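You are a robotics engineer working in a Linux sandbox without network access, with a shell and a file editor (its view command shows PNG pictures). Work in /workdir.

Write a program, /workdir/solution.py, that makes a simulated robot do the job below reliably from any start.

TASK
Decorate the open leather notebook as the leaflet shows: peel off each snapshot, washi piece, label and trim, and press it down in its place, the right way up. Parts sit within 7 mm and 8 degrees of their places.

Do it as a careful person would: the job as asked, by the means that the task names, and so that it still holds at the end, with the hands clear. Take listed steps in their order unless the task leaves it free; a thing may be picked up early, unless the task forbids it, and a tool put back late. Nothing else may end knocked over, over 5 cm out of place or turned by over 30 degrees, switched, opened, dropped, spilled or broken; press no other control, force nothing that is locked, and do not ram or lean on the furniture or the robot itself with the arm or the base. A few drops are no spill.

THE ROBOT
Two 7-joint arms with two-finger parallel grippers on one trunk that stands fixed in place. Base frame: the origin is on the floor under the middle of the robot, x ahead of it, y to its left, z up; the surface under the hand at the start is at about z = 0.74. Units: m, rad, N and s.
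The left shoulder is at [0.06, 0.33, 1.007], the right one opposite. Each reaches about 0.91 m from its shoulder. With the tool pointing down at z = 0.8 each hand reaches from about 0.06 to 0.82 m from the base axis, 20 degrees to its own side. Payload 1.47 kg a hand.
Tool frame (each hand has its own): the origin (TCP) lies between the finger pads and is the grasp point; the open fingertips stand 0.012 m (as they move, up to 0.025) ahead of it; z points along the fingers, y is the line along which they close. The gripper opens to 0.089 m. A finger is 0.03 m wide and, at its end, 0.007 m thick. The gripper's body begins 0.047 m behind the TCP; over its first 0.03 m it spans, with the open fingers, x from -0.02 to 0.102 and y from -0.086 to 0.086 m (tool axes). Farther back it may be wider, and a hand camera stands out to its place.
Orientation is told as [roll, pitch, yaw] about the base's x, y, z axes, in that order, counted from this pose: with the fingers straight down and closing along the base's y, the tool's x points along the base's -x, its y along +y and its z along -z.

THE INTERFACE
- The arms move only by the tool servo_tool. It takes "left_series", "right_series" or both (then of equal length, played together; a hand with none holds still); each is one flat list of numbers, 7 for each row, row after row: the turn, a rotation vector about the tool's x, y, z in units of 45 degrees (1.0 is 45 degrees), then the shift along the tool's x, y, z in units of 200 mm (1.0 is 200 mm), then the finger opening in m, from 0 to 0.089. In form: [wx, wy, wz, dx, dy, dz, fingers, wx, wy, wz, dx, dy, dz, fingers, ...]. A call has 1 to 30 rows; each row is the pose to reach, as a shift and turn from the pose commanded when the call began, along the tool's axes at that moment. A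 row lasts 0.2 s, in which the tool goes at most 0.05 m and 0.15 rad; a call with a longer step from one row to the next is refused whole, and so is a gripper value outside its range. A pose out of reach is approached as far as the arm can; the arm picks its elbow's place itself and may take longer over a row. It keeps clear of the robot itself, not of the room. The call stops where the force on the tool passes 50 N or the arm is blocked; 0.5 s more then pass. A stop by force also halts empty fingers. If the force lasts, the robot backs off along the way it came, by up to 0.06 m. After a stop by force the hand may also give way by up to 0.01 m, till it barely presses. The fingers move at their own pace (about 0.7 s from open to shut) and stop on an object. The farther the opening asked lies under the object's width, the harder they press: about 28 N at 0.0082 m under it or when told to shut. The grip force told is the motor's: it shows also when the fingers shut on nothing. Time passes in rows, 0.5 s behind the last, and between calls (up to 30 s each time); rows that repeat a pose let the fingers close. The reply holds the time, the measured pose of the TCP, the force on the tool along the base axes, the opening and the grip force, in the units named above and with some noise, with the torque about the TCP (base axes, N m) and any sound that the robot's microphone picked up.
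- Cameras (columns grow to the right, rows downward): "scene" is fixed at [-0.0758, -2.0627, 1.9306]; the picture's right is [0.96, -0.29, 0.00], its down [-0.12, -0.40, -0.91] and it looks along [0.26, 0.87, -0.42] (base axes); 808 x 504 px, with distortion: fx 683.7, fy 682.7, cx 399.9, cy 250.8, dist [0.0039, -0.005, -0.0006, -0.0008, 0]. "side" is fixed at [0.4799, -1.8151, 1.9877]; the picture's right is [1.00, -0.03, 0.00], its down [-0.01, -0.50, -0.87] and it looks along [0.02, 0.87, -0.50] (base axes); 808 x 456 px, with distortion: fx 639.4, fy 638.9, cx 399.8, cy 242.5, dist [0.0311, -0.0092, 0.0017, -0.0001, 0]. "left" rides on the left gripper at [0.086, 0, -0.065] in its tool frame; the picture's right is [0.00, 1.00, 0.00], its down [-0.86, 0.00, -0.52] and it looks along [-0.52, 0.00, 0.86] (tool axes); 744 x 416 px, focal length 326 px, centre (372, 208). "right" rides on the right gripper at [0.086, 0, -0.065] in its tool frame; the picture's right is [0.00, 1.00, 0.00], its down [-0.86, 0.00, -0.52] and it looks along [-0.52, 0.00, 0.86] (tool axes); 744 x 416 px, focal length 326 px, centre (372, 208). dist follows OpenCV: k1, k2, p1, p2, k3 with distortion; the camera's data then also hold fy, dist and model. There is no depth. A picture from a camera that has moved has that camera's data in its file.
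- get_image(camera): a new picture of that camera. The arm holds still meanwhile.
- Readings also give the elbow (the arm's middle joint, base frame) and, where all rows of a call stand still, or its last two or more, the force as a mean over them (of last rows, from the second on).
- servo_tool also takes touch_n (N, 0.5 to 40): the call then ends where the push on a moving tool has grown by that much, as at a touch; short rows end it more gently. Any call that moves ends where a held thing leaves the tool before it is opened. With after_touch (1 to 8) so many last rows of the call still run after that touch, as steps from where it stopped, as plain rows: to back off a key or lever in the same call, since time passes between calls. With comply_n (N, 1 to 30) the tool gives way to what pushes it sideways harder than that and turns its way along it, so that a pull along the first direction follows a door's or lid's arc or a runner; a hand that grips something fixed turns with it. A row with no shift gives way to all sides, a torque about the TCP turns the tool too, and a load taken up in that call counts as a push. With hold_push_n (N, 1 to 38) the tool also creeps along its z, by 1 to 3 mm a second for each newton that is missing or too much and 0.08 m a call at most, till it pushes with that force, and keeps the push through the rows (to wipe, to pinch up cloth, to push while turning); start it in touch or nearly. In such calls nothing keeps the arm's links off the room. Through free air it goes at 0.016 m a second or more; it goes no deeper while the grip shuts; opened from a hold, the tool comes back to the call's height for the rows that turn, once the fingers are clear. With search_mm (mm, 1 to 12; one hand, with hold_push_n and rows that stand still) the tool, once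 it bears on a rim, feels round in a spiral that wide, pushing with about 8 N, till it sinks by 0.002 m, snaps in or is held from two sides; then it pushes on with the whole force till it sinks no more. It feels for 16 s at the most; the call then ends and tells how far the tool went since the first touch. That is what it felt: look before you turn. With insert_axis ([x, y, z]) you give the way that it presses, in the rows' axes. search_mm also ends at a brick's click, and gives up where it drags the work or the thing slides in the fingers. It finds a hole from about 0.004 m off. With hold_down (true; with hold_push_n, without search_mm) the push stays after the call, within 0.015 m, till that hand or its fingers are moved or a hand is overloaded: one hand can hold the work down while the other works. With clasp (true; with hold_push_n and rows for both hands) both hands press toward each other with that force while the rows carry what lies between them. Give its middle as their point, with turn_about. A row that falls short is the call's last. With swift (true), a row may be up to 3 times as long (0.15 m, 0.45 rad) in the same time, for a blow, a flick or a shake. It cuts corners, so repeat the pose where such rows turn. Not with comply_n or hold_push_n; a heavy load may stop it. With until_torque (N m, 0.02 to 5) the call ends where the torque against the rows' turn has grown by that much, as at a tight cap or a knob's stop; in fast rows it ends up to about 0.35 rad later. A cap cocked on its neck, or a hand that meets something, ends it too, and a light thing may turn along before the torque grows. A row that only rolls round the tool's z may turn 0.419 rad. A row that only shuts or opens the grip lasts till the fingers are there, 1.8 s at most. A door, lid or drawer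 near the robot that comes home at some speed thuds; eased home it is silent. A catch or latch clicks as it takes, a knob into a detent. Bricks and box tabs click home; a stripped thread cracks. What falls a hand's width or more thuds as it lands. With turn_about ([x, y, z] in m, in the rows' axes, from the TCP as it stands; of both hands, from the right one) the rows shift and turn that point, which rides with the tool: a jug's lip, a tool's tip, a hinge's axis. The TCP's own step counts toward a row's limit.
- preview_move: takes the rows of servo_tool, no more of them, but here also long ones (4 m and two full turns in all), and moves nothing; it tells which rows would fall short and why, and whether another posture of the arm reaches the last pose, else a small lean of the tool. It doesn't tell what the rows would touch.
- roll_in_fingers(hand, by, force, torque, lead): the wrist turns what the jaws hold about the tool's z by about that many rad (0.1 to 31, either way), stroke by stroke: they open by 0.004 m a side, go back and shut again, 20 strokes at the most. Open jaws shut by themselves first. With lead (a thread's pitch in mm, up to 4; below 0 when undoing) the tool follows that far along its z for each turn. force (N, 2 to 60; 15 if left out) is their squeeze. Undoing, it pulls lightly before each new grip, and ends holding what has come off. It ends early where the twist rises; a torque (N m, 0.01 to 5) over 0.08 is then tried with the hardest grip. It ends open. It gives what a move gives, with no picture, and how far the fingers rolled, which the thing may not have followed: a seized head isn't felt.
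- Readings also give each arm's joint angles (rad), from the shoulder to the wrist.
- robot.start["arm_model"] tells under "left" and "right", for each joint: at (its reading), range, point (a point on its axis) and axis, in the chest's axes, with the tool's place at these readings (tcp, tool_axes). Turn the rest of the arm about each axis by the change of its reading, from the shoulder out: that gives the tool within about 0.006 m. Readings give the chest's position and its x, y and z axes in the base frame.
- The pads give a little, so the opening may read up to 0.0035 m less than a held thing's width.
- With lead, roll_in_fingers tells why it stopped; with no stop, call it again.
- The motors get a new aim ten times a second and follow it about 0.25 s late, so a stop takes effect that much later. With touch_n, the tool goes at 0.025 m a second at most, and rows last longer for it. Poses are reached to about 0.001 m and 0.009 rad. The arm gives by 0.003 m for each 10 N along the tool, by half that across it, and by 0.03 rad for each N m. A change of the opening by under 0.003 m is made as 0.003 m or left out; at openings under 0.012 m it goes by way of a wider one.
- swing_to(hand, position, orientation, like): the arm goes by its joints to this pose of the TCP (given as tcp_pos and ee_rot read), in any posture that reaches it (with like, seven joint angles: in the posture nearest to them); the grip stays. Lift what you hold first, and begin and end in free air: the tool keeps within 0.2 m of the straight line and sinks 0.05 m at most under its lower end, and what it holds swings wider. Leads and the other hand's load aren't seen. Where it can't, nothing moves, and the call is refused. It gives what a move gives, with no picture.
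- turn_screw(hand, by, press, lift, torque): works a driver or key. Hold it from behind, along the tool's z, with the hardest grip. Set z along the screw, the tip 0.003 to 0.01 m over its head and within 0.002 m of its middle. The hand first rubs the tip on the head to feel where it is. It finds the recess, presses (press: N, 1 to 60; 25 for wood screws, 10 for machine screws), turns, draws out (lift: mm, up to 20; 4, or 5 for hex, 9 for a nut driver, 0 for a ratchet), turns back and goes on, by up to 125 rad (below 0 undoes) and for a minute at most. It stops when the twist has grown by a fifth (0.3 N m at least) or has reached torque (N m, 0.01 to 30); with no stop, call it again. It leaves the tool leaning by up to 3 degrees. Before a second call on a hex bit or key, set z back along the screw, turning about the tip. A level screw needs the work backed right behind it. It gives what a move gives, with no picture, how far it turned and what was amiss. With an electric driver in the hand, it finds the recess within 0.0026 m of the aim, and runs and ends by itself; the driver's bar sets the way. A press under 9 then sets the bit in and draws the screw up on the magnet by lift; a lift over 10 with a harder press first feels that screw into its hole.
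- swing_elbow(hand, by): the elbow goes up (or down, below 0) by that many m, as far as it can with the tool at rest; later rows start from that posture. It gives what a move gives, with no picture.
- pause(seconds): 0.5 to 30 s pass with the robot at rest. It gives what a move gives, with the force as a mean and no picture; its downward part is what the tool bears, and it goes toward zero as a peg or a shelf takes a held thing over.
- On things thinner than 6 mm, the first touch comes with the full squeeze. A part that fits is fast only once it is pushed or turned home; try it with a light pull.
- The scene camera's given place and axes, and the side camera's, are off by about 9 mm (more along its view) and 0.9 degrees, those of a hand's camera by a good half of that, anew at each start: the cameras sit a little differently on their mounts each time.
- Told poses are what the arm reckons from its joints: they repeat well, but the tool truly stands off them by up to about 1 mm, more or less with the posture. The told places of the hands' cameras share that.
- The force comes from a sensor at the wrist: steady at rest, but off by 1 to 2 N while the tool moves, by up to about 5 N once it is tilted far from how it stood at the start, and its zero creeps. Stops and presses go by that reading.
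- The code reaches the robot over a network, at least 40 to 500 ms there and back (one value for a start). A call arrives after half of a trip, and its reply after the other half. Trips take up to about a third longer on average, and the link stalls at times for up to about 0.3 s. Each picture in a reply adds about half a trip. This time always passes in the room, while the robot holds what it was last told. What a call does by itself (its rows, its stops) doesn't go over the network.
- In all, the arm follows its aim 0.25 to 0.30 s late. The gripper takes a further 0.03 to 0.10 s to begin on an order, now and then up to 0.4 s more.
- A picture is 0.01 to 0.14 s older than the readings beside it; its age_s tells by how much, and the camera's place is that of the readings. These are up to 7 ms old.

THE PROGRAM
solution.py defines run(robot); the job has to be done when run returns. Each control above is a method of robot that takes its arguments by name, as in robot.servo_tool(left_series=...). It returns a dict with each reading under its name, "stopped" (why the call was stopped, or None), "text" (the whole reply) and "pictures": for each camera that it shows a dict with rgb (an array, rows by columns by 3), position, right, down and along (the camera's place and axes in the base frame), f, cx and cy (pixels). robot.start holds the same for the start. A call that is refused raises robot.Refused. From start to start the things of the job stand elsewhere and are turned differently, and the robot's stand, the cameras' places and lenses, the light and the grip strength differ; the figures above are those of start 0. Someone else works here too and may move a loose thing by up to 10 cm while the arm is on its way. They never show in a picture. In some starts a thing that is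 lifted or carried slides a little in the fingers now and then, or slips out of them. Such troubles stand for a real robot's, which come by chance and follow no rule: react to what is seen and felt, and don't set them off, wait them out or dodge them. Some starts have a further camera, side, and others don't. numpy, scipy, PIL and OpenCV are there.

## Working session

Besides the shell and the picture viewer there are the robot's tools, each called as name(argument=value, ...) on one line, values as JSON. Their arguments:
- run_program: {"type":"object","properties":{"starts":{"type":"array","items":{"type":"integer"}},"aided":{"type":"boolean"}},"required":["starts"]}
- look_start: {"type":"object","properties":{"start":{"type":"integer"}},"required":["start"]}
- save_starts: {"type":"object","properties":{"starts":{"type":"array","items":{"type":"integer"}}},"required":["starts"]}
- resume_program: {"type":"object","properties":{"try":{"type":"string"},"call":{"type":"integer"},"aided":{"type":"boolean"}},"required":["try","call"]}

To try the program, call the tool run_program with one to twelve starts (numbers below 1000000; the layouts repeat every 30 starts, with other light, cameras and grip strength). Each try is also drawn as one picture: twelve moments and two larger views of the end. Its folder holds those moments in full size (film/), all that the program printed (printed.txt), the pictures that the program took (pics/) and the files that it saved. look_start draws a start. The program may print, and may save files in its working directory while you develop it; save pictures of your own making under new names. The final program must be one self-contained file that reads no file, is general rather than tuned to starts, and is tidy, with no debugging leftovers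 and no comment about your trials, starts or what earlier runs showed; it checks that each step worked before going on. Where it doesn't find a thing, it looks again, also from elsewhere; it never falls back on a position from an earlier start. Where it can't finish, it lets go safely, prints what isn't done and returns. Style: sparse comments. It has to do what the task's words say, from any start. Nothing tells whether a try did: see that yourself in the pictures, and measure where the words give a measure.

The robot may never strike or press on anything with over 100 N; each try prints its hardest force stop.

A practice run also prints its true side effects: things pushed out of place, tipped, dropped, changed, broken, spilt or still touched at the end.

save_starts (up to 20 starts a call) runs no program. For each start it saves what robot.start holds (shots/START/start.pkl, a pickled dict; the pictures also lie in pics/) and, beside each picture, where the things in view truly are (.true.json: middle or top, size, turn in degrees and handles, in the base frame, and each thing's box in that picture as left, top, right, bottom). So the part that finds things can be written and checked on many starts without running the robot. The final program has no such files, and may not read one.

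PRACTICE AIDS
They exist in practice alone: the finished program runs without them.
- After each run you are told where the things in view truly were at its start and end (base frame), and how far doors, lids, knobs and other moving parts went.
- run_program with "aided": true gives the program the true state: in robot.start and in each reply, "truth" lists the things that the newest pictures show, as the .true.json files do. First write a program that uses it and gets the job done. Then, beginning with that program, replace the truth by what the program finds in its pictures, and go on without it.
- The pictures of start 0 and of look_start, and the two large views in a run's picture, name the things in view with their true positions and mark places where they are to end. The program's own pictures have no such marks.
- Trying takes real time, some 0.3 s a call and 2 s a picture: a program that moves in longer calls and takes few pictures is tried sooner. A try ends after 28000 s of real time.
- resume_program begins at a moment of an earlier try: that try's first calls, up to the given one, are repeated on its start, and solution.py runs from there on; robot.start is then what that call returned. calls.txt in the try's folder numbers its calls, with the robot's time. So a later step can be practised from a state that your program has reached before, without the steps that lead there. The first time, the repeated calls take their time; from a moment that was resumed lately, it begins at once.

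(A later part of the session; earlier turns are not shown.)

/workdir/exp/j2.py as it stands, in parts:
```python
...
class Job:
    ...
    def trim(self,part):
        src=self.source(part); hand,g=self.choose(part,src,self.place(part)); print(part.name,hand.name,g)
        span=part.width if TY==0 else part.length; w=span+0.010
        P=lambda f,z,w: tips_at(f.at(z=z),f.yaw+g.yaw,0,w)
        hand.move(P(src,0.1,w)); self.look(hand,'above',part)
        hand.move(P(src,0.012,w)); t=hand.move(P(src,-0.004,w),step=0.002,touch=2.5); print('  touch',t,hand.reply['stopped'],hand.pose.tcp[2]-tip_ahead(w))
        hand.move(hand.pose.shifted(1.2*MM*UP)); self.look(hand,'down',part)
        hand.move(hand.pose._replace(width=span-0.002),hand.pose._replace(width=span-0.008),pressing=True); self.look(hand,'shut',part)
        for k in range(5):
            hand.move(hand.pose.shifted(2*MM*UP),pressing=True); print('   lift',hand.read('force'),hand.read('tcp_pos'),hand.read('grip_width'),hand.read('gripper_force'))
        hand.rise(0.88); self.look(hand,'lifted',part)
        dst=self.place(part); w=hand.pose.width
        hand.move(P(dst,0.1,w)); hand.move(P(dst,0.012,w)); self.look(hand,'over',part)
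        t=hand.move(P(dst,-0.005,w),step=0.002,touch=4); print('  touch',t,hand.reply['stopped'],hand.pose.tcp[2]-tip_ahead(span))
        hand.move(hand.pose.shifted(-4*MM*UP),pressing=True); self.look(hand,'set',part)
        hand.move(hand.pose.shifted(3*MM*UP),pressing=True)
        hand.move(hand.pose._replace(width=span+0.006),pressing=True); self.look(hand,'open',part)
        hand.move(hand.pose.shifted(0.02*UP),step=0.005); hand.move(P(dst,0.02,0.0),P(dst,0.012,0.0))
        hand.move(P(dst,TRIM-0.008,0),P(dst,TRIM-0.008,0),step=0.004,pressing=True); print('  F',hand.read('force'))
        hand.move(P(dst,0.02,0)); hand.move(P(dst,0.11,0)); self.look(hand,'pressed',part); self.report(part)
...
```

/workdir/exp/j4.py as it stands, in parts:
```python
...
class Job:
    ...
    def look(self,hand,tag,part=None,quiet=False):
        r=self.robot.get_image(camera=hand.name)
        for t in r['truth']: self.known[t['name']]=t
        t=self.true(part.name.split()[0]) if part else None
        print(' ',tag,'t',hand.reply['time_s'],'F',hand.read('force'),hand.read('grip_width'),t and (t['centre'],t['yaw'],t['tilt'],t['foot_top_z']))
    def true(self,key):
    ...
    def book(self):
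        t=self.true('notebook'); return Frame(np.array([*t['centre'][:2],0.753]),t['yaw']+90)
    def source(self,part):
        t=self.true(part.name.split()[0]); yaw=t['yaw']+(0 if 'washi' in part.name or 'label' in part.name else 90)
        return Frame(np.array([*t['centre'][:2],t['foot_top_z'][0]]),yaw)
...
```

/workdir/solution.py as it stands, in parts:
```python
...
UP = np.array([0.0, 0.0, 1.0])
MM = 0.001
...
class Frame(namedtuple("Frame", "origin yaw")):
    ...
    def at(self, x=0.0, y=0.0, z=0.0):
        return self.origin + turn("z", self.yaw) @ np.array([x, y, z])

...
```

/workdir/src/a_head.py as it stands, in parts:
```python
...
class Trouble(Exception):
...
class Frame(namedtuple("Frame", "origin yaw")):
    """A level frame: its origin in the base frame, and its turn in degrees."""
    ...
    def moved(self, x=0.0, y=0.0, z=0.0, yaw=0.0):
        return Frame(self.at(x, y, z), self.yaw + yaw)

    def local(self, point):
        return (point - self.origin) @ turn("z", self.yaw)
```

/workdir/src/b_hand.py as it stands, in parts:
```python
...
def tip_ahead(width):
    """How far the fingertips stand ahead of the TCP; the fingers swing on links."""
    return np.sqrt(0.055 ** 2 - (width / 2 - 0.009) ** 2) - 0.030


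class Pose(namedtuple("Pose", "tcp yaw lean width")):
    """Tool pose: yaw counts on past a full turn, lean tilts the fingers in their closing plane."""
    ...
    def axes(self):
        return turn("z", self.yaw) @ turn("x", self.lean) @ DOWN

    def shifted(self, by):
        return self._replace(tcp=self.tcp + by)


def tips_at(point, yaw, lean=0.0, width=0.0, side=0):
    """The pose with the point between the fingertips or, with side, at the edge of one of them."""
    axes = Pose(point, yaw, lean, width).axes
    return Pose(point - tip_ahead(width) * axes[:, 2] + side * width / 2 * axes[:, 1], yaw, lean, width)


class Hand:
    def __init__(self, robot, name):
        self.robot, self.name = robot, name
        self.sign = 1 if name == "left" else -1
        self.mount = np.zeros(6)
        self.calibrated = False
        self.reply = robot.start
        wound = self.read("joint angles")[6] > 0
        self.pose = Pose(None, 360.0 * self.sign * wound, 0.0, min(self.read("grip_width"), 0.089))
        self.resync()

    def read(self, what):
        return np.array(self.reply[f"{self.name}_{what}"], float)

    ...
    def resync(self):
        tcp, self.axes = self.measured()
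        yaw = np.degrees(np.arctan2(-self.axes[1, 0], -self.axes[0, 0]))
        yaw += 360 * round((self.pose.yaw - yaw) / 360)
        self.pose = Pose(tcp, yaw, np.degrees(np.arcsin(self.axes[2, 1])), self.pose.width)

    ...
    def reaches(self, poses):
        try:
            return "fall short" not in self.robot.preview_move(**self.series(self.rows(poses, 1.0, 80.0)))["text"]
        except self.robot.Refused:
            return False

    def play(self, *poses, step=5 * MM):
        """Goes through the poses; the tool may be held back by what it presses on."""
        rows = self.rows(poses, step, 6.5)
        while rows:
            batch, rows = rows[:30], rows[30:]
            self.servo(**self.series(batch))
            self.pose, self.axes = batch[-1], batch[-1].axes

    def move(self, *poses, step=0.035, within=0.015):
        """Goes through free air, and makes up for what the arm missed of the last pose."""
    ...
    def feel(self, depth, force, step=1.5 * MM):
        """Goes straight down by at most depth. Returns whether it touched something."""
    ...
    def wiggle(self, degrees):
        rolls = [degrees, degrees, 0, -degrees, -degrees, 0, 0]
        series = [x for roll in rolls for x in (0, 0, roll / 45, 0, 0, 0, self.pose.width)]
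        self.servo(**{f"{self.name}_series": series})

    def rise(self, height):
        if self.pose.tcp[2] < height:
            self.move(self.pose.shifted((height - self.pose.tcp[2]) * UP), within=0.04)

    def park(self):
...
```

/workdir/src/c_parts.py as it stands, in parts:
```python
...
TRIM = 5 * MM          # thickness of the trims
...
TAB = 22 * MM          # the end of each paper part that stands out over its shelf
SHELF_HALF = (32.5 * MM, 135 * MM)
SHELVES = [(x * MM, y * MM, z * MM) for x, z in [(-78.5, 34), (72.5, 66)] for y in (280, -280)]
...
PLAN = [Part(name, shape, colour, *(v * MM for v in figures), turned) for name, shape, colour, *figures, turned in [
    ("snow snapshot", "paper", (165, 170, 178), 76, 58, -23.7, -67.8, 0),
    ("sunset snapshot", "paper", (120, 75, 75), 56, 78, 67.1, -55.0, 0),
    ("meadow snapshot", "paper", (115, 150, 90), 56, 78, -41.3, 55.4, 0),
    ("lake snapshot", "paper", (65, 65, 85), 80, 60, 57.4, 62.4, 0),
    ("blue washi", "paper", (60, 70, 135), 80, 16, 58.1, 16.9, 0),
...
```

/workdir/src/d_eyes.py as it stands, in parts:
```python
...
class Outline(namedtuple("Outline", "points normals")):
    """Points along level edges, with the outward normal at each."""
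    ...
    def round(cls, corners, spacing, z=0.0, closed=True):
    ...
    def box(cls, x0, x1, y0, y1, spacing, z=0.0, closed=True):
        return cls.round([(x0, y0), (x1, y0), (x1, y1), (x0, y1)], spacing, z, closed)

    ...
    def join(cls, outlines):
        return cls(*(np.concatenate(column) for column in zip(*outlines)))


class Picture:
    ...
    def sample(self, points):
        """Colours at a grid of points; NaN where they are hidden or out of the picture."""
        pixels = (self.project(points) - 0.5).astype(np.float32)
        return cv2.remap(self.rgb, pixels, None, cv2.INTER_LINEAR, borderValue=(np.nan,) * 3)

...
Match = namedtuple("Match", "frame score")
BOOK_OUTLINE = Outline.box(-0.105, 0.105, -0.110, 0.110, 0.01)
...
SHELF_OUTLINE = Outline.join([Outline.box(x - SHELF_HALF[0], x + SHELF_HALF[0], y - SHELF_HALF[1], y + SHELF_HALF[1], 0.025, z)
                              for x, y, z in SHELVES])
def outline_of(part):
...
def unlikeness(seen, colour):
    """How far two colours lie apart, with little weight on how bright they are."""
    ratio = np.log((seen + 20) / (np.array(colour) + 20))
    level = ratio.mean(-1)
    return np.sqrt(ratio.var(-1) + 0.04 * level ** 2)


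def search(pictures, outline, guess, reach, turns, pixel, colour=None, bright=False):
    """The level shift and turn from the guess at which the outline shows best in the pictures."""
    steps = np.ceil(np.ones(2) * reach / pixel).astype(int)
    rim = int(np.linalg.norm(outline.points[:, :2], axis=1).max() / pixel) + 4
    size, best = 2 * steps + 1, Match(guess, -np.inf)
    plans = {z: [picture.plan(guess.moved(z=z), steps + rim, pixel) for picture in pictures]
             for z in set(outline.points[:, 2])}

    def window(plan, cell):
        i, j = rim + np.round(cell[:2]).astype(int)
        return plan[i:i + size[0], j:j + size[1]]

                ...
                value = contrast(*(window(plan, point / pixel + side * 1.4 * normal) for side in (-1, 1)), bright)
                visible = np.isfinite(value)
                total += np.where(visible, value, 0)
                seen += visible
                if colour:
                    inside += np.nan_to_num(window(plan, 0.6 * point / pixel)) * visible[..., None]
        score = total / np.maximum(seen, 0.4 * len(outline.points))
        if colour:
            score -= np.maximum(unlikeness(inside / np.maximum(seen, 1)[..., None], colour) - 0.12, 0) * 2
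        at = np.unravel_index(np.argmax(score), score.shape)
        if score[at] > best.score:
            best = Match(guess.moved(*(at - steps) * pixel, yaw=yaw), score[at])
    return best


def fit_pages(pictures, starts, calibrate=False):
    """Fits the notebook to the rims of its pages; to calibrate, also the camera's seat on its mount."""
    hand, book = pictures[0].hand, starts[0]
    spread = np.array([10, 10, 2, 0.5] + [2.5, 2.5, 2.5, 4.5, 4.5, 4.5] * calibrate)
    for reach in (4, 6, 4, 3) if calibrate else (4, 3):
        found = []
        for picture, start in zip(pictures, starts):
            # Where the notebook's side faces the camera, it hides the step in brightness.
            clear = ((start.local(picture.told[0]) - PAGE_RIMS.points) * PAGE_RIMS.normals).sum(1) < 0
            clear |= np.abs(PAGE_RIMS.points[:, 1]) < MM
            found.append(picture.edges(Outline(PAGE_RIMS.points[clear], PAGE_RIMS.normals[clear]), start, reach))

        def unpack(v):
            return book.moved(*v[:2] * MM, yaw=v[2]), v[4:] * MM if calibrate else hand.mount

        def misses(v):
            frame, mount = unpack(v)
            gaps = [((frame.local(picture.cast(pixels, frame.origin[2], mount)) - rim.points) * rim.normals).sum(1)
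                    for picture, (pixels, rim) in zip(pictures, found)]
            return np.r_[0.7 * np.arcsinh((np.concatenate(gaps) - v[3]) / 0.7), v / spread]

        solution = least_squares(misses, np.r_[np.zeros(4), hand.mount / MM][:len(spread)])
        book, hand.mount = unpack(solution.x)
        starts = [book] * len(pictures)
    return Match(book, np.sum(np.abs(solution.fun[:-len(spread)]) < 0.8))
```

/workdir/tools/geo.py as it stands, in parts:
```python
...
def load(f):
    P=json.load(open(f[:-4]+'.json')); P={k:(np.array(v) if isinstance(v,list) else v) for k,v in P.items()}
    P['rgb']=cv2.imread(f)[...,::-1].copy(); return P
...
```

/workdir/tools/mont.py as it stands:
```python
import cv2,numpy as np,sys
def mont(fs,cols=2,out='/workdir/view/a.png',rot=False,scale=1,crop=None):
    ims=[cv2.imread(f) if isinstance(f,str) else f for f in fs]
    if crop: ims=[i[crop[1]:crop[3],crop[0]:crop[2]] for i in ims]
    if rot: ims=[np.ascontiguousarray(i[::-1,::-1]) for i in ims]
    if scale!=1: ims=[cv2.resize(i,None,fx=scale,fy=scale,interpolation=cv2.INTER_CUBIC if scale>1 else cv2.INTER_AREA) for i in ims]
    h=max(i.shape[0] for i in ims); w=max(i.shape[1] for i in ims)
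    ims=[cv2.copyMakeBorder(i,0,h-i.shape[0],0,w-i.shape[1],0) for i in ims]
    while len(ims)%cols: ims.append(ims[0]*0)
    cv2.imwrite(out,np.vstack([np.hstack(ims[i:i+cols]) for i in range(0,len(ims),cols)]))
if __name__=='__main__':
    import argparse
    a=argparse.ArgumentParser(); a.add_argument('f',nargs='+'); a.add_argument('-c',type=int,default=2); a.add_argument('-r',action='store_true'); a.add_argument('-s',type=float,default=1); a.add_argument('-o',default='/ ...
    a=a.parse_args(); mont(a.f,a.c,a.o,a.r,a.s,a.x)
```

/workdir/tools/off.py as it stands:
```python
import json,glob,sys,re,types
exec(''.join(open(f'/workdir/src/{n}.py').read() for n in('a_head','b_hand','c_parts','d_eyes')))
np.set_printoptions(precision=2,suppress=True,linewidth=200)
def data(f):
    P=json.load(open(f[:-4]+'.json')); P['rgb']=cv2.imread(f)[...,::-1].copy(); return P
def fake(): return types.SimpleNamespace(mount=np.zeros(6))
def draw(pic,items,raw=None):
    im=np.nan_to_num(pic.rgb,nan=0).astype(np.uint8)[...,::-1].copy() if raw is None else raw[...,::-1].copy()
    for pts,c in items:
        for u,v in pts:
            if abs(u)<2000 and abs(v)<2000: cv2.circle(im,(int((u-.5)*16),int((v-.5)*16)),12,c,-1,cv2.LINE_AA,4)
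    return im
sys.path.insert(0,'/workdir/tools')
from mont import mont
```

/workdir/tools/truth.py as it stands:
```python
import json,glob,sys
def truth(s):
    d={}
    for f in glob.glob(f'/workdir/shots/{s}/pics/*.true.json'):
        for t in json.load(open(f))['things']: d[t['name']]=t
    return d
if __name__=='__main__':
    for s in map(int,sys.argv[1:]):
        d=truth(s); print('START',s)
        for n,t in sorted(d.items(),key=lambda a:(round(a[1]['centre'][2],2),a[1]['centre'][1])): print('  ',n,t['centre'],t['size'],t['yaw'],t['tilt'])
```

View /workdir/view/a.png

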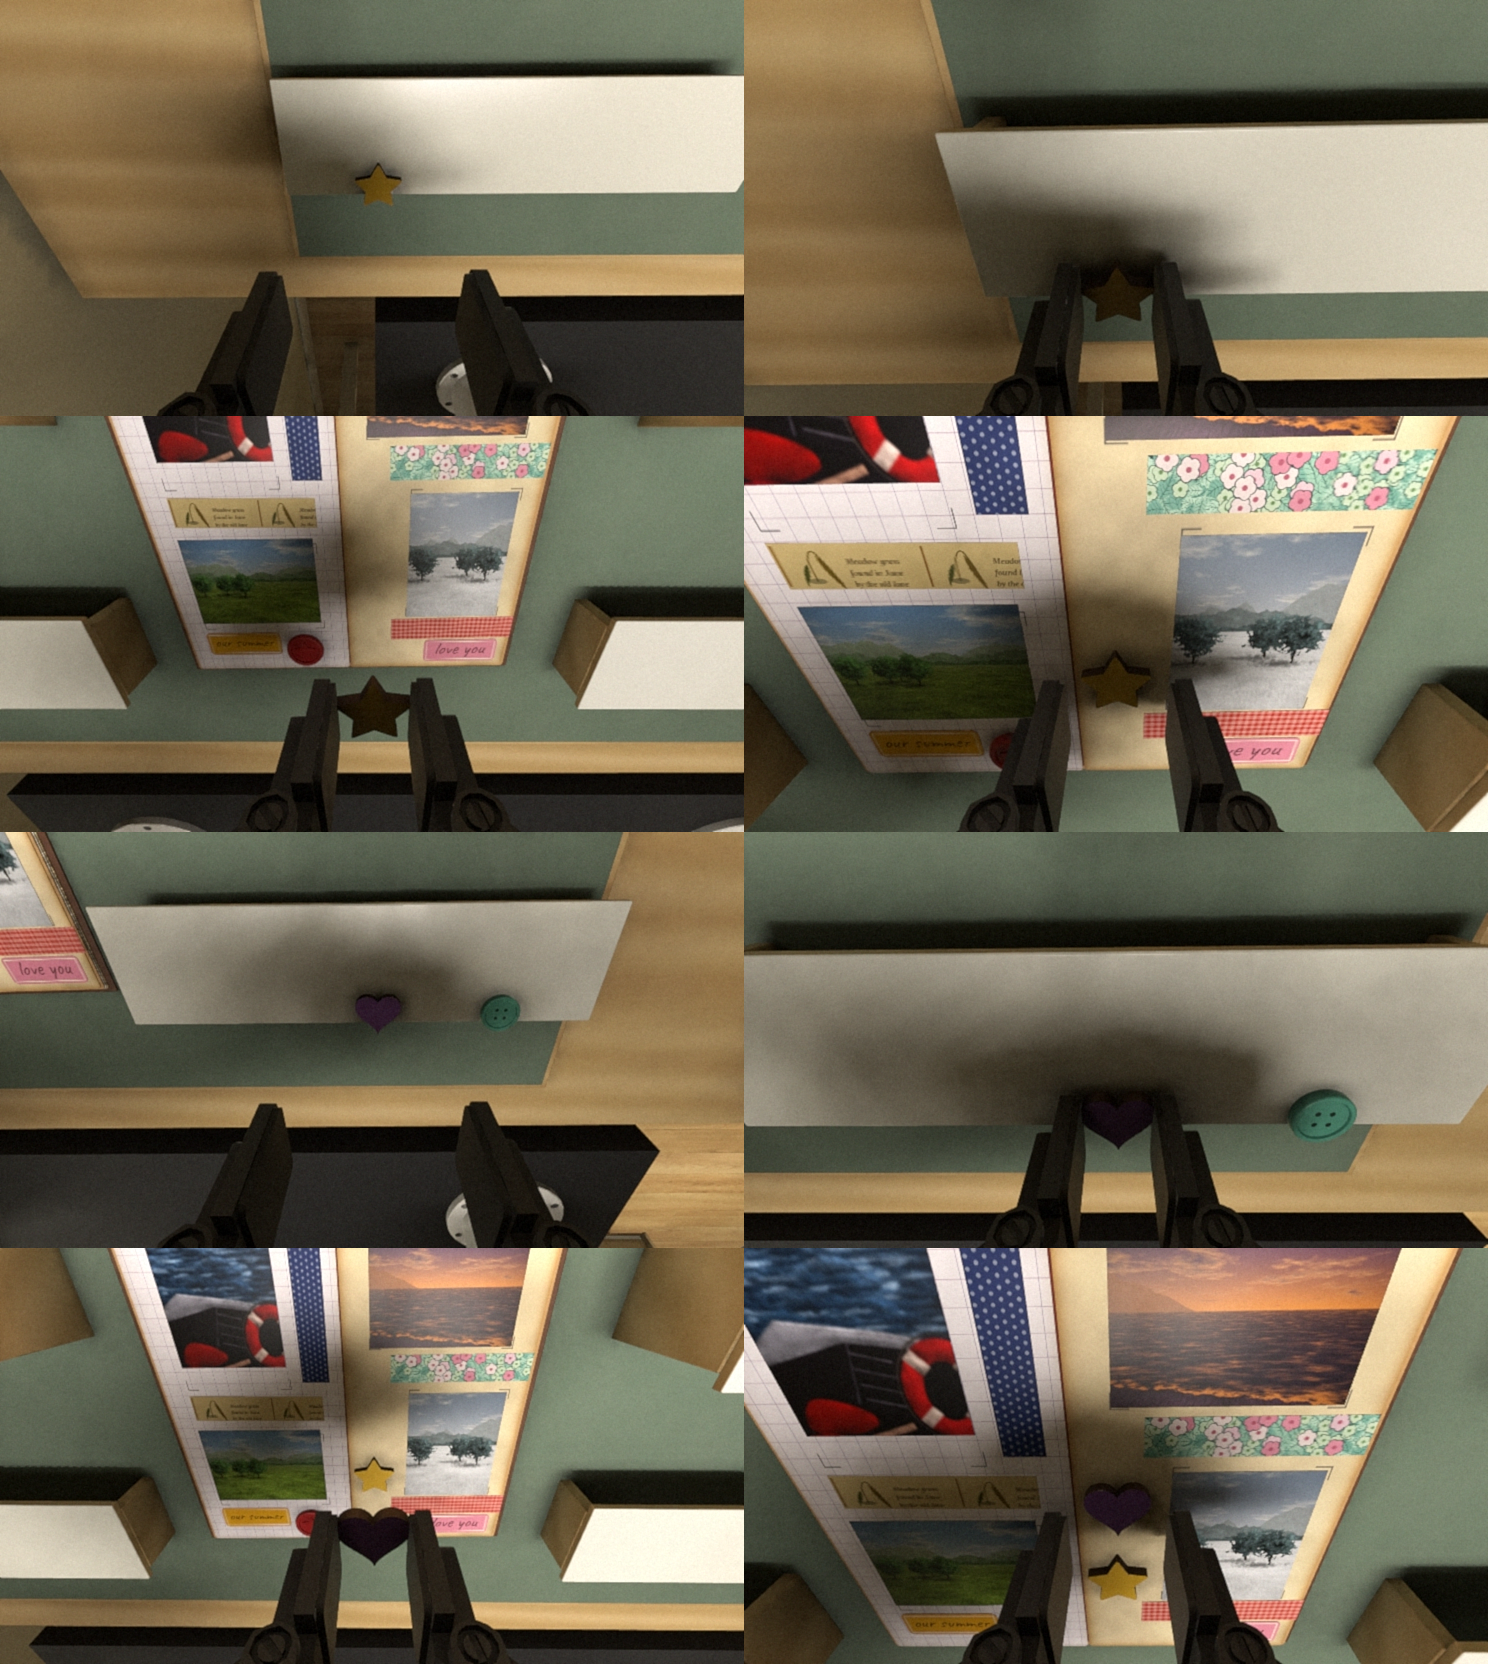

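```bash
cd /workdir; python3 - <<'E'
s=open('/workdir/src/d_eyes.py').read()
s=s.replace('''    ratio = np.log((seen + 20) / (np.array(colour) + 20))
    level = ratio.mean(-1)
    return np.sqrt(ratio.var(-1) + 0.04 * level ** 2)
''','''    ratio = np.log((seen + 20) / (np.array(colour) + 20))
    return 2 * np.maximum(ratio.std(-1) - 0.1, 0) + 0.15 * np.maximum(np.abs(ratio.mean(-1)) - 0.3, 0)
''')
s=s.replace('''            score -= np.maximum(unlikeness(inside / np.maximum(seen, 1)[..., None], colour) - 0.12, 0) * 2
''','''            score -= unlikeness(inside / np.maximum(seen, 1)[..., None] * 230 / white, colour)
''')
s=s.replace('''
    def window(plan, cell):''','''    tones = np.array(plans[outline.points[0, 2]]).mean(-1)
    white = np.percentile(np.r_[tones[tones > 0], 50], 90)

    def window(plan, cell):''')
s=s.replace('''    return Match(book, np.sum(np.abs(solution.fun[:-len(spread)]) < 0.8))
''','''    normals = np.concatenate([rim.normals for _, rim in found])[np.abs(solution.fun[:-len(spread)]) < 0.8]
    return Match(book, np.count_nonzero(normals[:, :2], axis=0).min())
''')
open('/workdir/src/d_eyes.py','w').write(s)
E
cat > src/e_sheet.py <<'E'


# ---------------------------------------------------------------- handling paper

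BITE = 9 * MM          # how far the lower finger goes under a tab
GRIP = 11.5 * MM       # how much of the tab then lies between the shut fingers

# yaw: of the tool, from the part; side: which finger is the lower one; pick, lay: the fingers' dip in degrees
Grasp = namedtuple("Grasp", "hand yaw side pick lay")


class Sheet:
    """Tool poses for a paper part at a frame. The third with the tab is a flap that folds up at a hinge."""

    def __init__(self, part, frame, grasp):
        self.flap = part.length / 3
        self.hinge = frame.moved(self.flap - part.length / 2)
        self.yaw, self.side = frame.yaw + grasp.yaw, grasp.side

    def pose(self, x, z, dip, width=0.0):
        return tips_at(self.hinge.at(x, 0, z), self.yaw, (90 - dip) * self.side, width, self.side)

    def under(self, raised, dip, width, bite=BITE, slack=0.5 * MM):
        """The lower finger under the end of the flap, which is raised by so many degrees."""
        t, d = np.radians([raised, dip])
        return self.pose(-self.flap * np.cos(t) + bite * np.cos(d) - slack * np.sin(d),
                         self.flap * np.sin(t) - bite * np.sin(d) - slack * np.cos(d), dip, width)

    def scoop(self, dip):
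        """Slides a finger under the tab, raises the flap to the fingers' dip and shuts on it."""
        gap = max(16 * MM, 3 * MM + (BITE * np.sin(np.radians(dip)) + 1.5 * MM) / np.cos(np.radians(dip)))
        widths = [gap, *np.arange(gap, 0.02, -0.008)[1:]]
        raised = [dip - np.degrees(np.arcsin(min(width / 2 / self.flap, 1))) for width in widths]
        way = [self.under(0, dip, gap, bite, 3 * MM) for bite in (-10 * MM, BITE)]
        way += [self.under(share * raised[0], dip, gap) for share in (0, 0.5)]
        way += [self.under(angle, dip, width) for angle, width in zip(raised, widths)]
        return way + [way[-1]._replace(width=width) for width in (0.012, 0.0, 0.0)]

    def unroll(self, dip):
        """From hanging with its far end on the surface to lying flat but for the flap."""
        d, rest, free = np.radians(dip), 2 * self.flap, self.flap - GRIP
        x0, z0, bow = rest * (1 - np.cos(d)), rest * np.sin(d), rest * d / 3
        return [self.pose(x - free * np.cos(d), z + free * np.sin(d), dip)
                for x, z in [(x0, z0), (0.55 * x0, 0.85 * z0), (0.3 * bow * d, bow), (0, 0)]]

    def astride(self, z, width=0.0):
        """Upright fingers on both sides of the flap, the upper one at the hinge."""
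        return tips_at(self.hinge.at(z=z), self.yaw, -4 * self.side, width, -self.side)

    def slide_down(self, dip):
        free, halfway = self.flap - GRIP, (dip + 94) / 2
        d = np.radians(halfway)
        return [self.pose(-0.7 * free * np.cos(d), 0.7 * free * np.sin(d), halfway),
                self.astride(0.3 * free), self.astride(MM)]

    def spread(self):
        """One finger pins the part while the other lets the flap down."""
        widths = np.linspace(12 * MM, self.flap + 6 * MM, 4)
        return ([self.astride(MM, widths[0])] * 4 + [self.astride(-6 * MM, widths[0])] * 4 +
                [self.astride(-5 * MM, ahead)._replace(width=width) for ahead, width in zip([*widths[1:], widths[-1]], widths)])
E
cat > src/f_job.py <<'E'


# ---------------------------------------------------------------- the job

WORKSPACE = Frame(np.array([0.50, 0.0, 0.755]), 0.0)
SURVEY_SPOTS = [(0.38, 0.22), (0.30, 0.33), (0.48, 0.20)]
SEEN = 0.25            # least score of an outline that is really there
RIM_SEEN = 15          # least count of rim points that fit, each way
PRESS = 19.0


def view(frame, grasp, width=0.06):
    return tips_at(frame.at(z=0.09), frame.yaw + grasp.yaw, 10 * grasp.side, width)


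def around(degrees, step):
    return np.arange(-degrees, degrees + step / 2, step)


def pinpoint(picture, part, guess):
    """The part's frame in a picture from close by, or None."""
    outline, turning = outline_of(part), part.shape != "disc"
    rough = search([picture], outline, guess, 16 * MM, around(10 * turning, 2), MM, part.colour)
    if rough.score > SEEN:
        return search([picture], outline, rough.frame, 2 * MM, around(2 * turning, 0.5), 0.5 * MM).frame


class Job:
    def __init__(self, robot):
        self.robot = robot
        self.hands = [Hand(robot, "left"), Hand(robot, "right")]
        self.book = WORKSPACE
        self.overviews = []
        self.depth = 6 * MM

    def target(self, part):
        return self.book.moved(part.x, part.y, yaw=part.turn)

    def sits(self, part, frame, shift=7 * MM, degrees=8):
        target = self.target(part)
        return np.linalg.norm(target.local(frame.origin)) <= shift and abs(frame.yaw - target.yaw) <= degrees

    def make_room(self, hand):
        for other in self.hands:
            if other is not hand:
                other.park()

    # ------------------------------------------------------------ looking

    def look(self, hand):
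        data = self.robot.get_image(camera=hand.name)["pictures"][hand.name]
        return Picture(hand, data, float(hand.read("grip_width")))

    def survey(self, hands):
        """Yields pictures of the table from high up, each time from another spot."""
        for x, y in SURVEY_SPOTS:
            for hand in hands:
                hand.rise(0.95)
                hand.move(Pose(np.array([x, y * hand.sign, 1.15]), 360 * int(hand.pose.yaw / 340), 0.0, hand.pose.width),
                          step=0.045, within=0.1)
            yield [self.look(hand) for hand in hands]

    def spot_book(self, pictures):
        guess = Frame(np.r_[WORKSPACE.origin[:2], self.book.origin[2]], 0.0)
        match = search(pictures, BOOK_OUTLINE, guess, (0.22, 0.32), around(36, 3), 3 * MM, bright=True)
        if match.score > 0.42:
            self.book = match.frame
        return match.score > 0.42

    def find_book(self, hands):
        for pictures in self.survey(hands):
            if self.spot_book(pictures):
                return pictures
        raise Trouble("the notebook is not to be seen")

    def rough_book(self, picture, reach):
        return search([picture], BOOK_OUTLINE, self.book, reach, around(4, 1), 1.5 * MM, bright=True).frame

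    def track_book(self, picture):
        """Follows the notebook, which lies loose. Returns whether it showed where it was expected."""
        match = fit_pages([picture], [self.book])
        if match.score < RIM_SEEN or np.linalg.norm(match.frame.origin - self.book.origin) > 1.5 * MM:
            match = max(match, fit_pages([picture], [self.rough_book(picture, 0.015)]), key=lambda m: m.score)
        if match.score >= RIM_SEEN:
            self.book = match.frame
        return match.score >= RIM_SEEN

    def hover(self, hand, part, pose_over):
        """Goes to a pose over the part's place, and looks where the notebook lies now."""
        for _ in range(3):
            hand.move(pose_over(self.target(part)))
            picture = self.look(hand)
            if self.track_book(picture):
                return picture
            self.find_book([hand])
        raise Trouble("the notebook is not where it was seen")

    def touch_page(self, hand):
        hand.move(tips_at(self.book.at(0, 0.03 * hand.sign, 0.04), 90 * hand.sign))
        if not hand.feel(0.08, 3, 4 * MM):
            raise Trouble("the page is not to be felt")
        hand.move(hand.pose.shifted(5 * MM * UP))
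        hand.feel(0.012, 4)
        self.book = Frame(np.r_[self.book.origin[:2], hand.read("tcp_pos")[2] - tip_ahead(0)], self.book.yaw)
        hand.rise(hand.pose.tcp[2] + 0.03)

    def calibrate(self, overview):
        """Learns how the camera sits on its mount, from views of the notebook all round."""
        hand, pictures = overview.hand, [overview]
        for yaw, lean in [(90, 20), (90, -20), (180, 0), (270, 20), (270, -20)]:
            for back in (0.0, 0.04, 0.08):
                aim = self.book.at(-back, back * hand.sign / 2)
                pose = tips_at(aim, self.book.yaw + yaw * hand.sign, lean, 0.089)
                pose = pose.shifted(0.02 * pose.axes[:, 0] - 0.11 * pose.axes[:, 2])
                if hand.reaches([pose]):
                    hand.move(pose, within=0.03)
                    pictures.append(self.look(hand))
                    break
        match = fit_pages(pictures, [self.rough_book(picture, 0.025) for picture in pictures], calibrate=True)
        if len(pictures) < 3 or match.score < 3 * RIM_SEEN * len(pictures):
            raise Trouble(f"the {hand.name} camera's views of the notebook do not agree")
        self.book = match.frame

    def prepare(self):
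        self.overviews = self.find_book(self.hands)
        for overview in self.overviews:
            self.make_room(overview.hand)
            if overview is self.overviews[0]:
                self.touch_page(overview.hand)
                self.spot_book(self.overviews)
            self.calibrate(overview)

    def spot(self, part, pictures, strayed):
        """Where the part shows best: on the shelves or, if it has strayed, anywhere on the board."""
        board = search(pictures, SHELF_OUTLINE, self.book, 0.12, around(21, 1.5), 4 * MM, bright=True).frame
        board = search(pictures, SHELF_OUTLINE, board, 6 * MM, around(1, 0.5), 1.5 * MM, bright=True).frame
        outline, paper = outline_of(part), part.shape == "paper"
        inset = part.length / 2 - TAB * paper - SHELF_HALF[0]
        matches = [search(pictures, outline, board.moved(x + inset, y, z), (12 * MM, SHELF_HALF[1]), [0], 1.5 * MM, part.colour)
                   for x, y, z in SHELVES]
        if strayed:
            matches.append(search(pictures, outline, self.target(part), 0.02, around(12, 4), 1.5 * MM, part.colour))
        best = max(matches, key=lambda match: match.score)
        return best.frame if best.score > SEEN else None

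    def find(self, part, strayed):
        frame = None if strayed else self.spot(part, self.overviews, False)
        views = self.survey(self.hands)
        while frame is None:
            self.overviews = next(views, None)
            if self.overviews is None:
                raise Trouble("it is not to be seen")
            if self.spot_book(self.overviews):
                frame = self.spot(part, self.overviews, True)
        return frame

    # ------------------------------------------------------------ choosing a grasp

    def route(self, part, source, grasp):
        """The outermost poses that the hand has to reach for a part."""
        def pose(frame, x, y, z, dip=90, yaw=0):
            return tips_at(frame.at(x, y, z), frame.yaw + grasp.yaw + yaw, (90 - dip) * grasp.side)

        target, end, side = self.target(part), part.length / 2, max(0, part.width / 2 - 15 * MM)
        if part.shape != "paper":
            return [pose(frame, 0, 0, z, yaw=yaw) for frame in (source, target) for z, yaw in [(0.1, 0), (-0.005, 5), (0.1, -5)]]
        return [view(source, grasp, 0), pose(source, -end - 0.012, 0, 0.04, grasp.pick),
                pose(source, -end - 0.008, 0, -0.01, grasp.pick, 4), pose(source, 0.04 - end, 0, 0.08, grasp.pick, -4),
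                pose(target, end - 0.03, 0, 0.15, grasp.lay), pose(target, end - 0.03, 0, 0.06, grasp.lay, 4),
                pose(target, 0.01 - end, 0, 0, grasp.lay, -4), pose(target, 0.015 - end, 0, 0, 100),
                *(pose(target, x, y, 0) for x, y in [(-end, side), (end, side), (end, -side), (-end, -side)]),
                pose(target, 0, 0, 0.11)]

    def choose(self, part, source):
        if part.shape != "paper":
            kinds = [[(yaw, 0, 90, 90) for yaw in (180, 0, 360, -180)]]
        else:
            dips = [32, 40, 48, 56] if part.length < 0.06 else [50, 58, 68]
            kinds = [[(180, side, dip, 68) for side in (1, -1)] for dip in dips]
        for options in kinds:
            for hand in sorted(self.hands, key=lambda h: -h.sign * self.book.local(source.origin)[1]):
                self.make_room(hand)
                for yaw, side, pick, lay in options:
                    grasp = Grasp(hand, yaw * hand.sign + 90 * side, side, pick, lay)
                    if hand.reaches(self.route(part, source, grasp)):
                        return grasp
        raise Trouble("it is out of reach")

    # ------------------------------------------------------------ paper parts

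    def peel(self, part, grasp, source):
        hand, sheet = grasp.hand, Sheet(part, source, grasp)
        start, *scoop = sheet.scoop(grasp.pick)
        hand.move(start.shifted(0.03 * UP))
        hand.move(start, step=0.015, within=1.5 * MM)
        unloaded = hand.read("force")
        hand.play(*scoop)
        hand.play(hand.pose.shifted(source.at(1.5 * MM, 0, 5 * MM) - source.origin), step=3 * MM)
        for degrees in (3, 4, 5, 7):
            if np.linalg.norm(hand.read("force") - unloaded) > 1.8:
                hand.wiggle(degrees)
        flat, *lifting = sheet.unroll(grasp.pick)[::-1]
        hand.play(*(pose.shifted(hand.pose.tcp - flat.tcp) for pose in lifting), step=6 * MM)
        hand.rise(self.book.origin[2] + 0.115 + part.length)
        if hand.read("grip_width") < 0.15 * MM:
            raise Trouble("it is not between the fingers")

    def lay(self, part, grasp):
        hand = grasp.hand
        self.hover(hand, part, lambda target: Sheet(part, target, grasp).unroll(grasp.lay)[0].shifted(0.085 * UP))
        aim = self.target(part).moved(-1.5 * MM)
        sheet = Sheet(part, aim, grasp)
        hand.move(sheet.unroll(grasp.lay)[0].shifted(0.01 * UP), step=0.02, within=2 * MM)
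        hand.play(*sheet.unroll(grasp.lay), step=6 * MM)
        hand.play(*sheet.slide_down(grasp.lay))
        flat = Outline.box(6 * MM - part.length / 6, part.length / 2, -part.width / 2, part.width / 2, 2 * MM, closed=False)
        for _ in range(3):
            picture = self.look(hand)
            self.track_book(picture)
            match = search([picture], flat, self.target(part), 14 * MM, [0], 0.5 * MM, part.colour)
            if match.score < SEEN or self.sits(part, match.frame, 2.5 * MM):
                break
            lifted = sheet.astride(5 * MM)
            aim = Frame(aim.origin + self.target(part).origin - match.frame.origin, match.frame.yaw)
            sheet = Sheet(part, aim, grasp)
            hand.play(lifted, sheet.astride(5 * MM), sheet.astride(MM), step=3 * MM)
        hand.play(*sheet.spread())
        hand.move(hand.pose.shifted(0.02 * UP), step=7 * MM)
        return self.target(part)

    # ------------------------------------------------------------ trims

    def move_trim(self, part, grasp, source):
        hand = grasp.hand

        def over(frame, height, width):
            return tips_at(frame.at(z=height), frame.yaw + grasp.yaw, 0, width)

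        hand.move(over(source, 0.012, part.width + 0.014), within=1.5 * MM)
        hand.play(over(source, 1.2 * MM, part.width + 0.014), step=4 * MM)
        hand.play(*(hand.pose._replace(width=part.width - squeeze) for squeeze in (2 * MM, 8 * MM)))
        hand.play(hand.pose.shifted(5 * MM * UP))
        hand.rise(self.book.origin[2] + 0.14)
        if hand.read("grip_width") < part.width - 5 * MM:
            raise Trouble("it is not between the fingers")
        shut = hand.pose.width
        self.hover(hand, part, lambda target: over(target, 0.10, shut))
        target = self.target(part)
        hand.move(over(target, 0.012, shut), within=1.5 * MM)
        hand.play(over(target, 1.2 * MM, shut), step=4 * MM)
        hand.play(hand.pose._replace(width=part.width + 8 * MM))
        hand.move(hand.pose.shifted(0.012 * UP), step=5 * MM)
        return self.inspect(part, grasp)

    # ------------------------------------------------------------ every part

    def inspect(self, part, grasp):
        picture = self.hover(grasp.hand, part, lambda target: view(target, grasp))
        frame = pinpoint(picture, part, self.target(part))
        if frame is None:
            raise Trouble("it does not show at its place")
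        return frame

    def press(self, part, grasp, frame):
        hand, paper = grasp.hand, part.shape == "paper"
        side = part.width / 2 - 15 * MM
        rows = [side, -side] if side > 3 * MM else [0]
        spots = [(x * part.length / 3, y) for k, x in enumerate([0, 1, -1] if paper else [0]) for y in rows[::(-1) ** k]]

        def over(spot, height):
            return tips_at(frame.at(*spot, height + TRIM * (not paper)), frame.yaw + grasp.yaw)

        hand.move(over(spots[0], 0.012), within=2 * MM)
        unloaded, last = hand.read("force")[2], spots[0]
        for spot in spots:
            for _ in range(3):
                hand.play(*[over(last, 6 * MM)] * 2, over(spot, 6 * MM), *[over(spot, -self.depth)] * 3)
                force, last = hand.read("force")[2] - unloaded, spot
                self.depth = np.clip(self.depth + (PRESS - force) * 0.3 * MM, 3 * MM, 14 * MM)
                if force > 0.7 * PRESS:
                    break
            else:
                raise Trouble("it could not be pressed down firmly")
        hand.move(hand.pose.shifted(0.025 * UP))

    def stick(self, part, guess):
        grasp = self.choose(part, guess)
        grasp.hand.move(view(guess, grasp))
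        frame = pinpoint(self.look(grasp.hand), part, guess)
        if frame is None:
            raise Trouble("it is not where it was seen")
        if part.shape != "paper":
            for _ in range(3):
                if not self.sits(part, frame, 3 * MM, 4.5):
                    frame = self.move_trim(part, grasp, frame)
        elif frame.origin[2] > self.book.origin[2] + 0.02:
            self.peel(part, grasp, frame)
            frame = self.lay(part, grasp)
        self.press(part, grasp, frame)
        return self.sits(part, self.inspect(part, grasp))

    def let_go(self):
        """Sets down what a hand may still hold, and draws the hands back."""
        for hand in self.hands:
            try:
                hand.resync()
                if hand.pose.tcp[2] < 1.25:
                    if hand.read("grip_width") > hand.pose.width + 0.15 * MM and hand.read("gripper_force") > 5:
                        hand.feel(hand.pose.tcp[2] - self.book.origin[2], 3, 8 * MM)
                    hand.play(hand.pose._replace(width=min(float(hand.read("grip_width")) + 0.03, 0.089)))
                    hand.move(hand.pose.shifted(-0.03 * hand.axes[:, 2]), step=0.01, within=0.03)
                    hand.rise(0.95)
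            except (Trouble, self.robot.Refused) as trouble:
                print(f"Drawing back: {trouble}")

    def attempt(self, name, step, tries):
        for count in range(tries):
            try:
                return step(count)
            except (Trouble, self.robot.Refused) as trouble:
                print(f"{name}: {trouble}")
                self.let_go()
        return False


def run(robot):
    job = Job(robot)
    left = [part.name for part in PLAN]
    if job.attempt("Getting ready", lambda _: job.prepare() or True, 2):
        left = [part.name for part in PLAN
                if not job.attempt(part.name, lambda again: job.stick(part, job.find(part, again)), 3)]
    for hand in job.hands:
        job.attempt("Parking", lambda _: hand.park(), 2)
    print(f"Not done: {', '.join(left)}" if left else "All parts are pressed down in their places.")
E
python3 - <<'E'
s=open('/workdir/src/c_parts.py').read()
L=s.split('\n'); idx=[i for i,l in enumerate(L) if l.startswith('    ("')]
rows={L[i].split('"')[1].split()[0]:L[i] for i in idx}
for i,k in zip(idx,'snow sunset meadow lake teal beige blue red pink yellow wax gold purple mint'.split()): L[i]=rows[k]
open('/workdir/src/c_parts.py','w').write('\n'.join(L))
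E
sed -i "s/('a_head','b_hand','c_parts','d_eyes')/('a_head','b_hand','c_parts','d_eyes','e_sheet','f_job')/" tools/off.py
cat > /tmp/t6.py <<'E'
exec(open('/workdir/tools/off.py').read())
import time,pickle
from truth import truth
NS={39:(.59,.15),51:(.44,-.05),35:(.54,-.05),43:(.44,.1)}
M=pickle.load(open('/workdir/tools/mounts3.pkl','rb'))
for s,N in NS.items():
    fs=[f for f in sorted(glob.glob(f'/workdir/runs/054_start{s}/pics/*.png')) if '000_' not in f]
    T=truth(s%30); pics=[]
    for n in('left','right'):
        h=fake(); h.mount=M[s,n]; pics.append(Picture(h,data([f for f in fs if n in f][0]),.089))
    job=Job.__new__(Job); job.book=WORKSPACE; t=time.time(); print(s,job.spot_book(pics),job.book,time.time()-t)
    job.book=Frame(np.array([*N,.753]),0.)
    for part in PLAN:
        tt=[v for k,v in T.items() if part.name.split()[0] in k][0]
        f=Frame(np.array([*tt['centre'][:2],tt['foot_top_z'][0]]),0); t=time.time()
        r=job.spot(part,pics,False)
        sc=[]
        for q in PLAN:
            t2=[v for k,v in T.items() if q.name.split()[0] in k][0]
            g=Frame(np.array([*t2['centre'][:2],t2['foot_top_z'][0]]),0).moved((part.length-q.length)/2 if q.shape=='paper' else part.length/2-.022-.008 if part.shape=='paper' else 0)
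            sc.append(search(pics,outline_of(part),g,(.012,.03),[0],.0015,part.colour).score)
        own=sc[PLAN.index(part)]; sc[PLAN.index(part)]=-9
        c=np.nanmean([p.sample((f.origin+outline_of(part).points*[.6,.6,1])[None]) for p in pics],axis=(0,1,2))
        print('  ',part.name,r and (f.local(r.origin)*1e3).round(1),r and r.yaw,round(own,2),'rival',PLAN[np.argmax(sc)].name,round(max(sc),2),c.round(0))
E
python3 -W ignore /tmp/t6.py
```

```text
39 True Frame(origin=array([0.59, 0.15, 0.76]), yaw=np.float64(0.0)) 2.5023910999298096
   snow snapshot [ -1.1 595.5   0. ] 0.5 0.57 rival lake snapshot 0.62 [175. 182. 188.]
   sunset snapshot [ 0.2 -0.6  0. ] 0.5 0.63 rival lake snapshot 0.41 [115.  76.  72.]
   meadow snapshot [-3.2  1.4  0. ] 0.5 0.61 rival sunset snapshot 0.34 [139. 164. 127.]
   lake snapshot [0.4 1.5 0. ] 0.5 0.62 rival snow snapshot 0.45 [62. 53. 64.]
   teal washi [156.6 114.1  32. ] 0.5 0.5 rival lake snapshot 0.6 [178. 183. 175.]
   beige washi [-2.9 -0.3  0. ] 0.5 0.56 rival red washi 0.53 [183. 166. 118.]
   blue washi [ 0.9 -1.3  0. ] 0.5 0.66 rival lake snapshot 0.4 [ 69.  78. 124.]
   red washi [ 0.4 -0.3  0. ] 0.5 0.59 rival lake snapshot 0.5 [218. 138. 129.]
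   pink label [  4.6 660.9   0. ] 0.5 0.42 rival lake snapshot 0.51 [219. 153. 171.]
   yellow label [-5.3  0.4  0. ] 0.5 0.55 rival gold star 0.13 [209. 163.  60.]
   wax seal [-4.  -1.9  0. ] 0.5 0.71 rival lake snapshot 0.57 [130.  45.  44.]
   gold star [-3.6 -1.4  0. ] 0.5 0.62 rival yellow label 0.55 [183. 155.  73.]
   purple heart [1.5 0.1 0. ] 0.5 0.51 rival lake snapshot 0.38 [152. 104. 174.]
   mint button [ 0.1 -0.4  0. ] 0.5 0.56 rival teal washi 0.42 [112. 184. 165.]
51 True Frame(origin=array([ 0.44, -0.05,  0.76]), yaw=np.float64(0.0)) 2.4509477615356445
   snow snapshot [-1.5 -1.   0. ] 0.0 0.6 rival lake snapshot 0.59 [140. 147. 154.]
   sunset snapshot [ 0. -1.  0.] 0.0 0.59 rival lake snapshot 0.36 [100.  67.  66.]
   meadow snapshot [ 0.  -0.5  0. ] 0.0 0.55 rival sunset snapshot 0.31 [127. 153. 115.]
   lake snapshot [-1.5 -0.5  0. ] 0.0 0.59 rival snow snapshot 0.46 [59. 58. 71.]
   teal washi [   8.  -317.5    0. ] 0.0 0.46 rival red washi 0.5 [188. 190. 183.]
   beige washi [-1. -1.  0.] 0.0 0.52 rival red washi 0.46 [196. 176. 128.]
   blue washi [-1.  -0.5  0. ] 0.0 0.58 rival lake snapshot 0.32 [58. 65. 94.]
   red washi [-1. -1.  0.] 0.0 0.56 rival beige washi 0.35 [178. 109. 102.]
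   pink label [-2. -0.  0.] 0.0 0.43 rival lake snapshot 0.43 [201. 134. 151.]
   yellow label [-0.5  0.   0. ] 0.0 0.55 rival gold star 0.03 [171. 127.  43.]
   wax seal [143.5 -14.5  32. ] 0.0 0.33 rival lake snapshot 0.46 [166. 100.  99.]
   gold star [-0.5 -0.5  0. ] 0.0 0.51 rival yellow label 0.51 [173. 138.  55.]
   purple heart [ 0.5 -0.5  0. ] 0.0 0.49 rival pink label 0.23 [122.  89. 144.]
   mint button [-1.5  0.5  0. ] 0.0 0.53 rival teal washi 0.25 [ 89. 150. 135.]
35 True Frame(origin=array([ 0.54, -0.05,  0.76]), yaw=np.float64(0.0)) 2.5334393978118896
   snow snapshot [  3.  596.5   0. ] 0.0 0.56 rival lake snapshot 0.6 [188. 196. 204.]
   sunset snapshot [-1.5  2.   0. ] 0.0 0.65 rival lake snapshot 0.4 [134.  90.  88.]
   meadow snapshot [-1.5  2.5  0. ] 0.0 0.59 rival sunset snapshot 0.38 [144. 169. 124.]
   lake snapshot [-3.   2.5  0. ] 0.0 0.61 rival snow snapshot 0.41 [67. 65. 80.]
   teal washi [151.5 113.5  32. ] 0.0 0.46 rival lake snapshot 0.51 [198. 201. 190.]
   beige washi [-2.5  2.   0. ] 0.0 0.51 rival red washi 0.48 [202. 179. 130.]
   blue washi [-1.  1.  0.] 0.0 0.63 rival lake snapshot 0.32 [ 68.  75. 113.]
   red washi [-1.   0.5  0. ] 0.0 0.57 rival lake snapshot 0.41 [213. 126. 115.]
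   pink label [-2.   1.5  0. ] 0.0 0.51 rival lake snapshot 0.48 [236. 169. 189.]
   yellow label [-3.5  1.5  0. ] 0.0 0.55 rival gold star 0.07 [235. 181.  75.]
   wax seal [-3.   0.5  0. ] 0.0 0.68 rival lake snapshot 0.59 [126.  40.  38.]
   gold star [-3.5  1.   0. ] 0.0 0.57 rival yellow label 0.55 [160. 125.  54.]
   purple heart [-1.   2.5  0. ] 0.0 0.56 rival pink label 0.33 [148. 107. 174.]
   mint button [-1.5  2.   0. ] 0.0 0.63 rival teal washi 0.3 [106. 181. 163.]
43 True Frame(origin=array([0.44, 0.1 , 0.76]), yaw=np.float64(0.0)) 2.4815309047698975
   snow snapshot [  1.5 596.5   0. ] 0.0 0.56 rival lake snapshot 0.64 [190. 192. 191.]
   sunset snapshot [0.  0.5 0. ] 0.0 0.63 rival meadow snapshot 0.41 [138.  91.  86.]
   meadow snapshot [0. 1. 0.] 0.0 0.62 rival sunset snapshot 0.35 [138. 158. 121.]
   lake snapshot [-1.5  1.   0. ] 0.0 0.69 rival snow snapshot 0.37 [72. 71. 84.]
   teal washi [150. 112.  32.] 0.0 0.52 rival lake snapshot 0.55 [192. 188. 171.]
   beige washi [-2.5  0.5  0. ] 0.0 0.55 rival red washi 0.46 [180. 152.  98.]
   blue washi [0.5 1.  0. ] 0.0 0.55 rival lake snapshot 0.36 [ 91.  99. 139.]
   red washi [-1.   0.5  0. ] 0.0 0.5 rival beige washi 0.42 [233. 152. 137.]
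   pink label [-2.   1.5  0. ] 0.0 0.5 rival lake snapshot 0.5 [213. 137. 146.]
   yellow label [-2.   1.5  0. ] 0.0 0.55 rival gold star 0.19 [247. 190.  71.]
   wax seal [-1.5 -1.   0. ] 0.0 0.71 rival lake snapshot 0.57 [140.  44.  39.]
   gold star [-2.  1.  0.] 0.0 0.62 rival yellow label 0.56 [201. 157.  53.]
   purple heart [0.5 1.  0. ] 0.0 0.5 rival lake snapshot 0.23 [181. 127. 194.]
   mint button [-0.  2.  0.] 0.0 0.48 rival teal washi 0.25 [154. 204. 181.]
```

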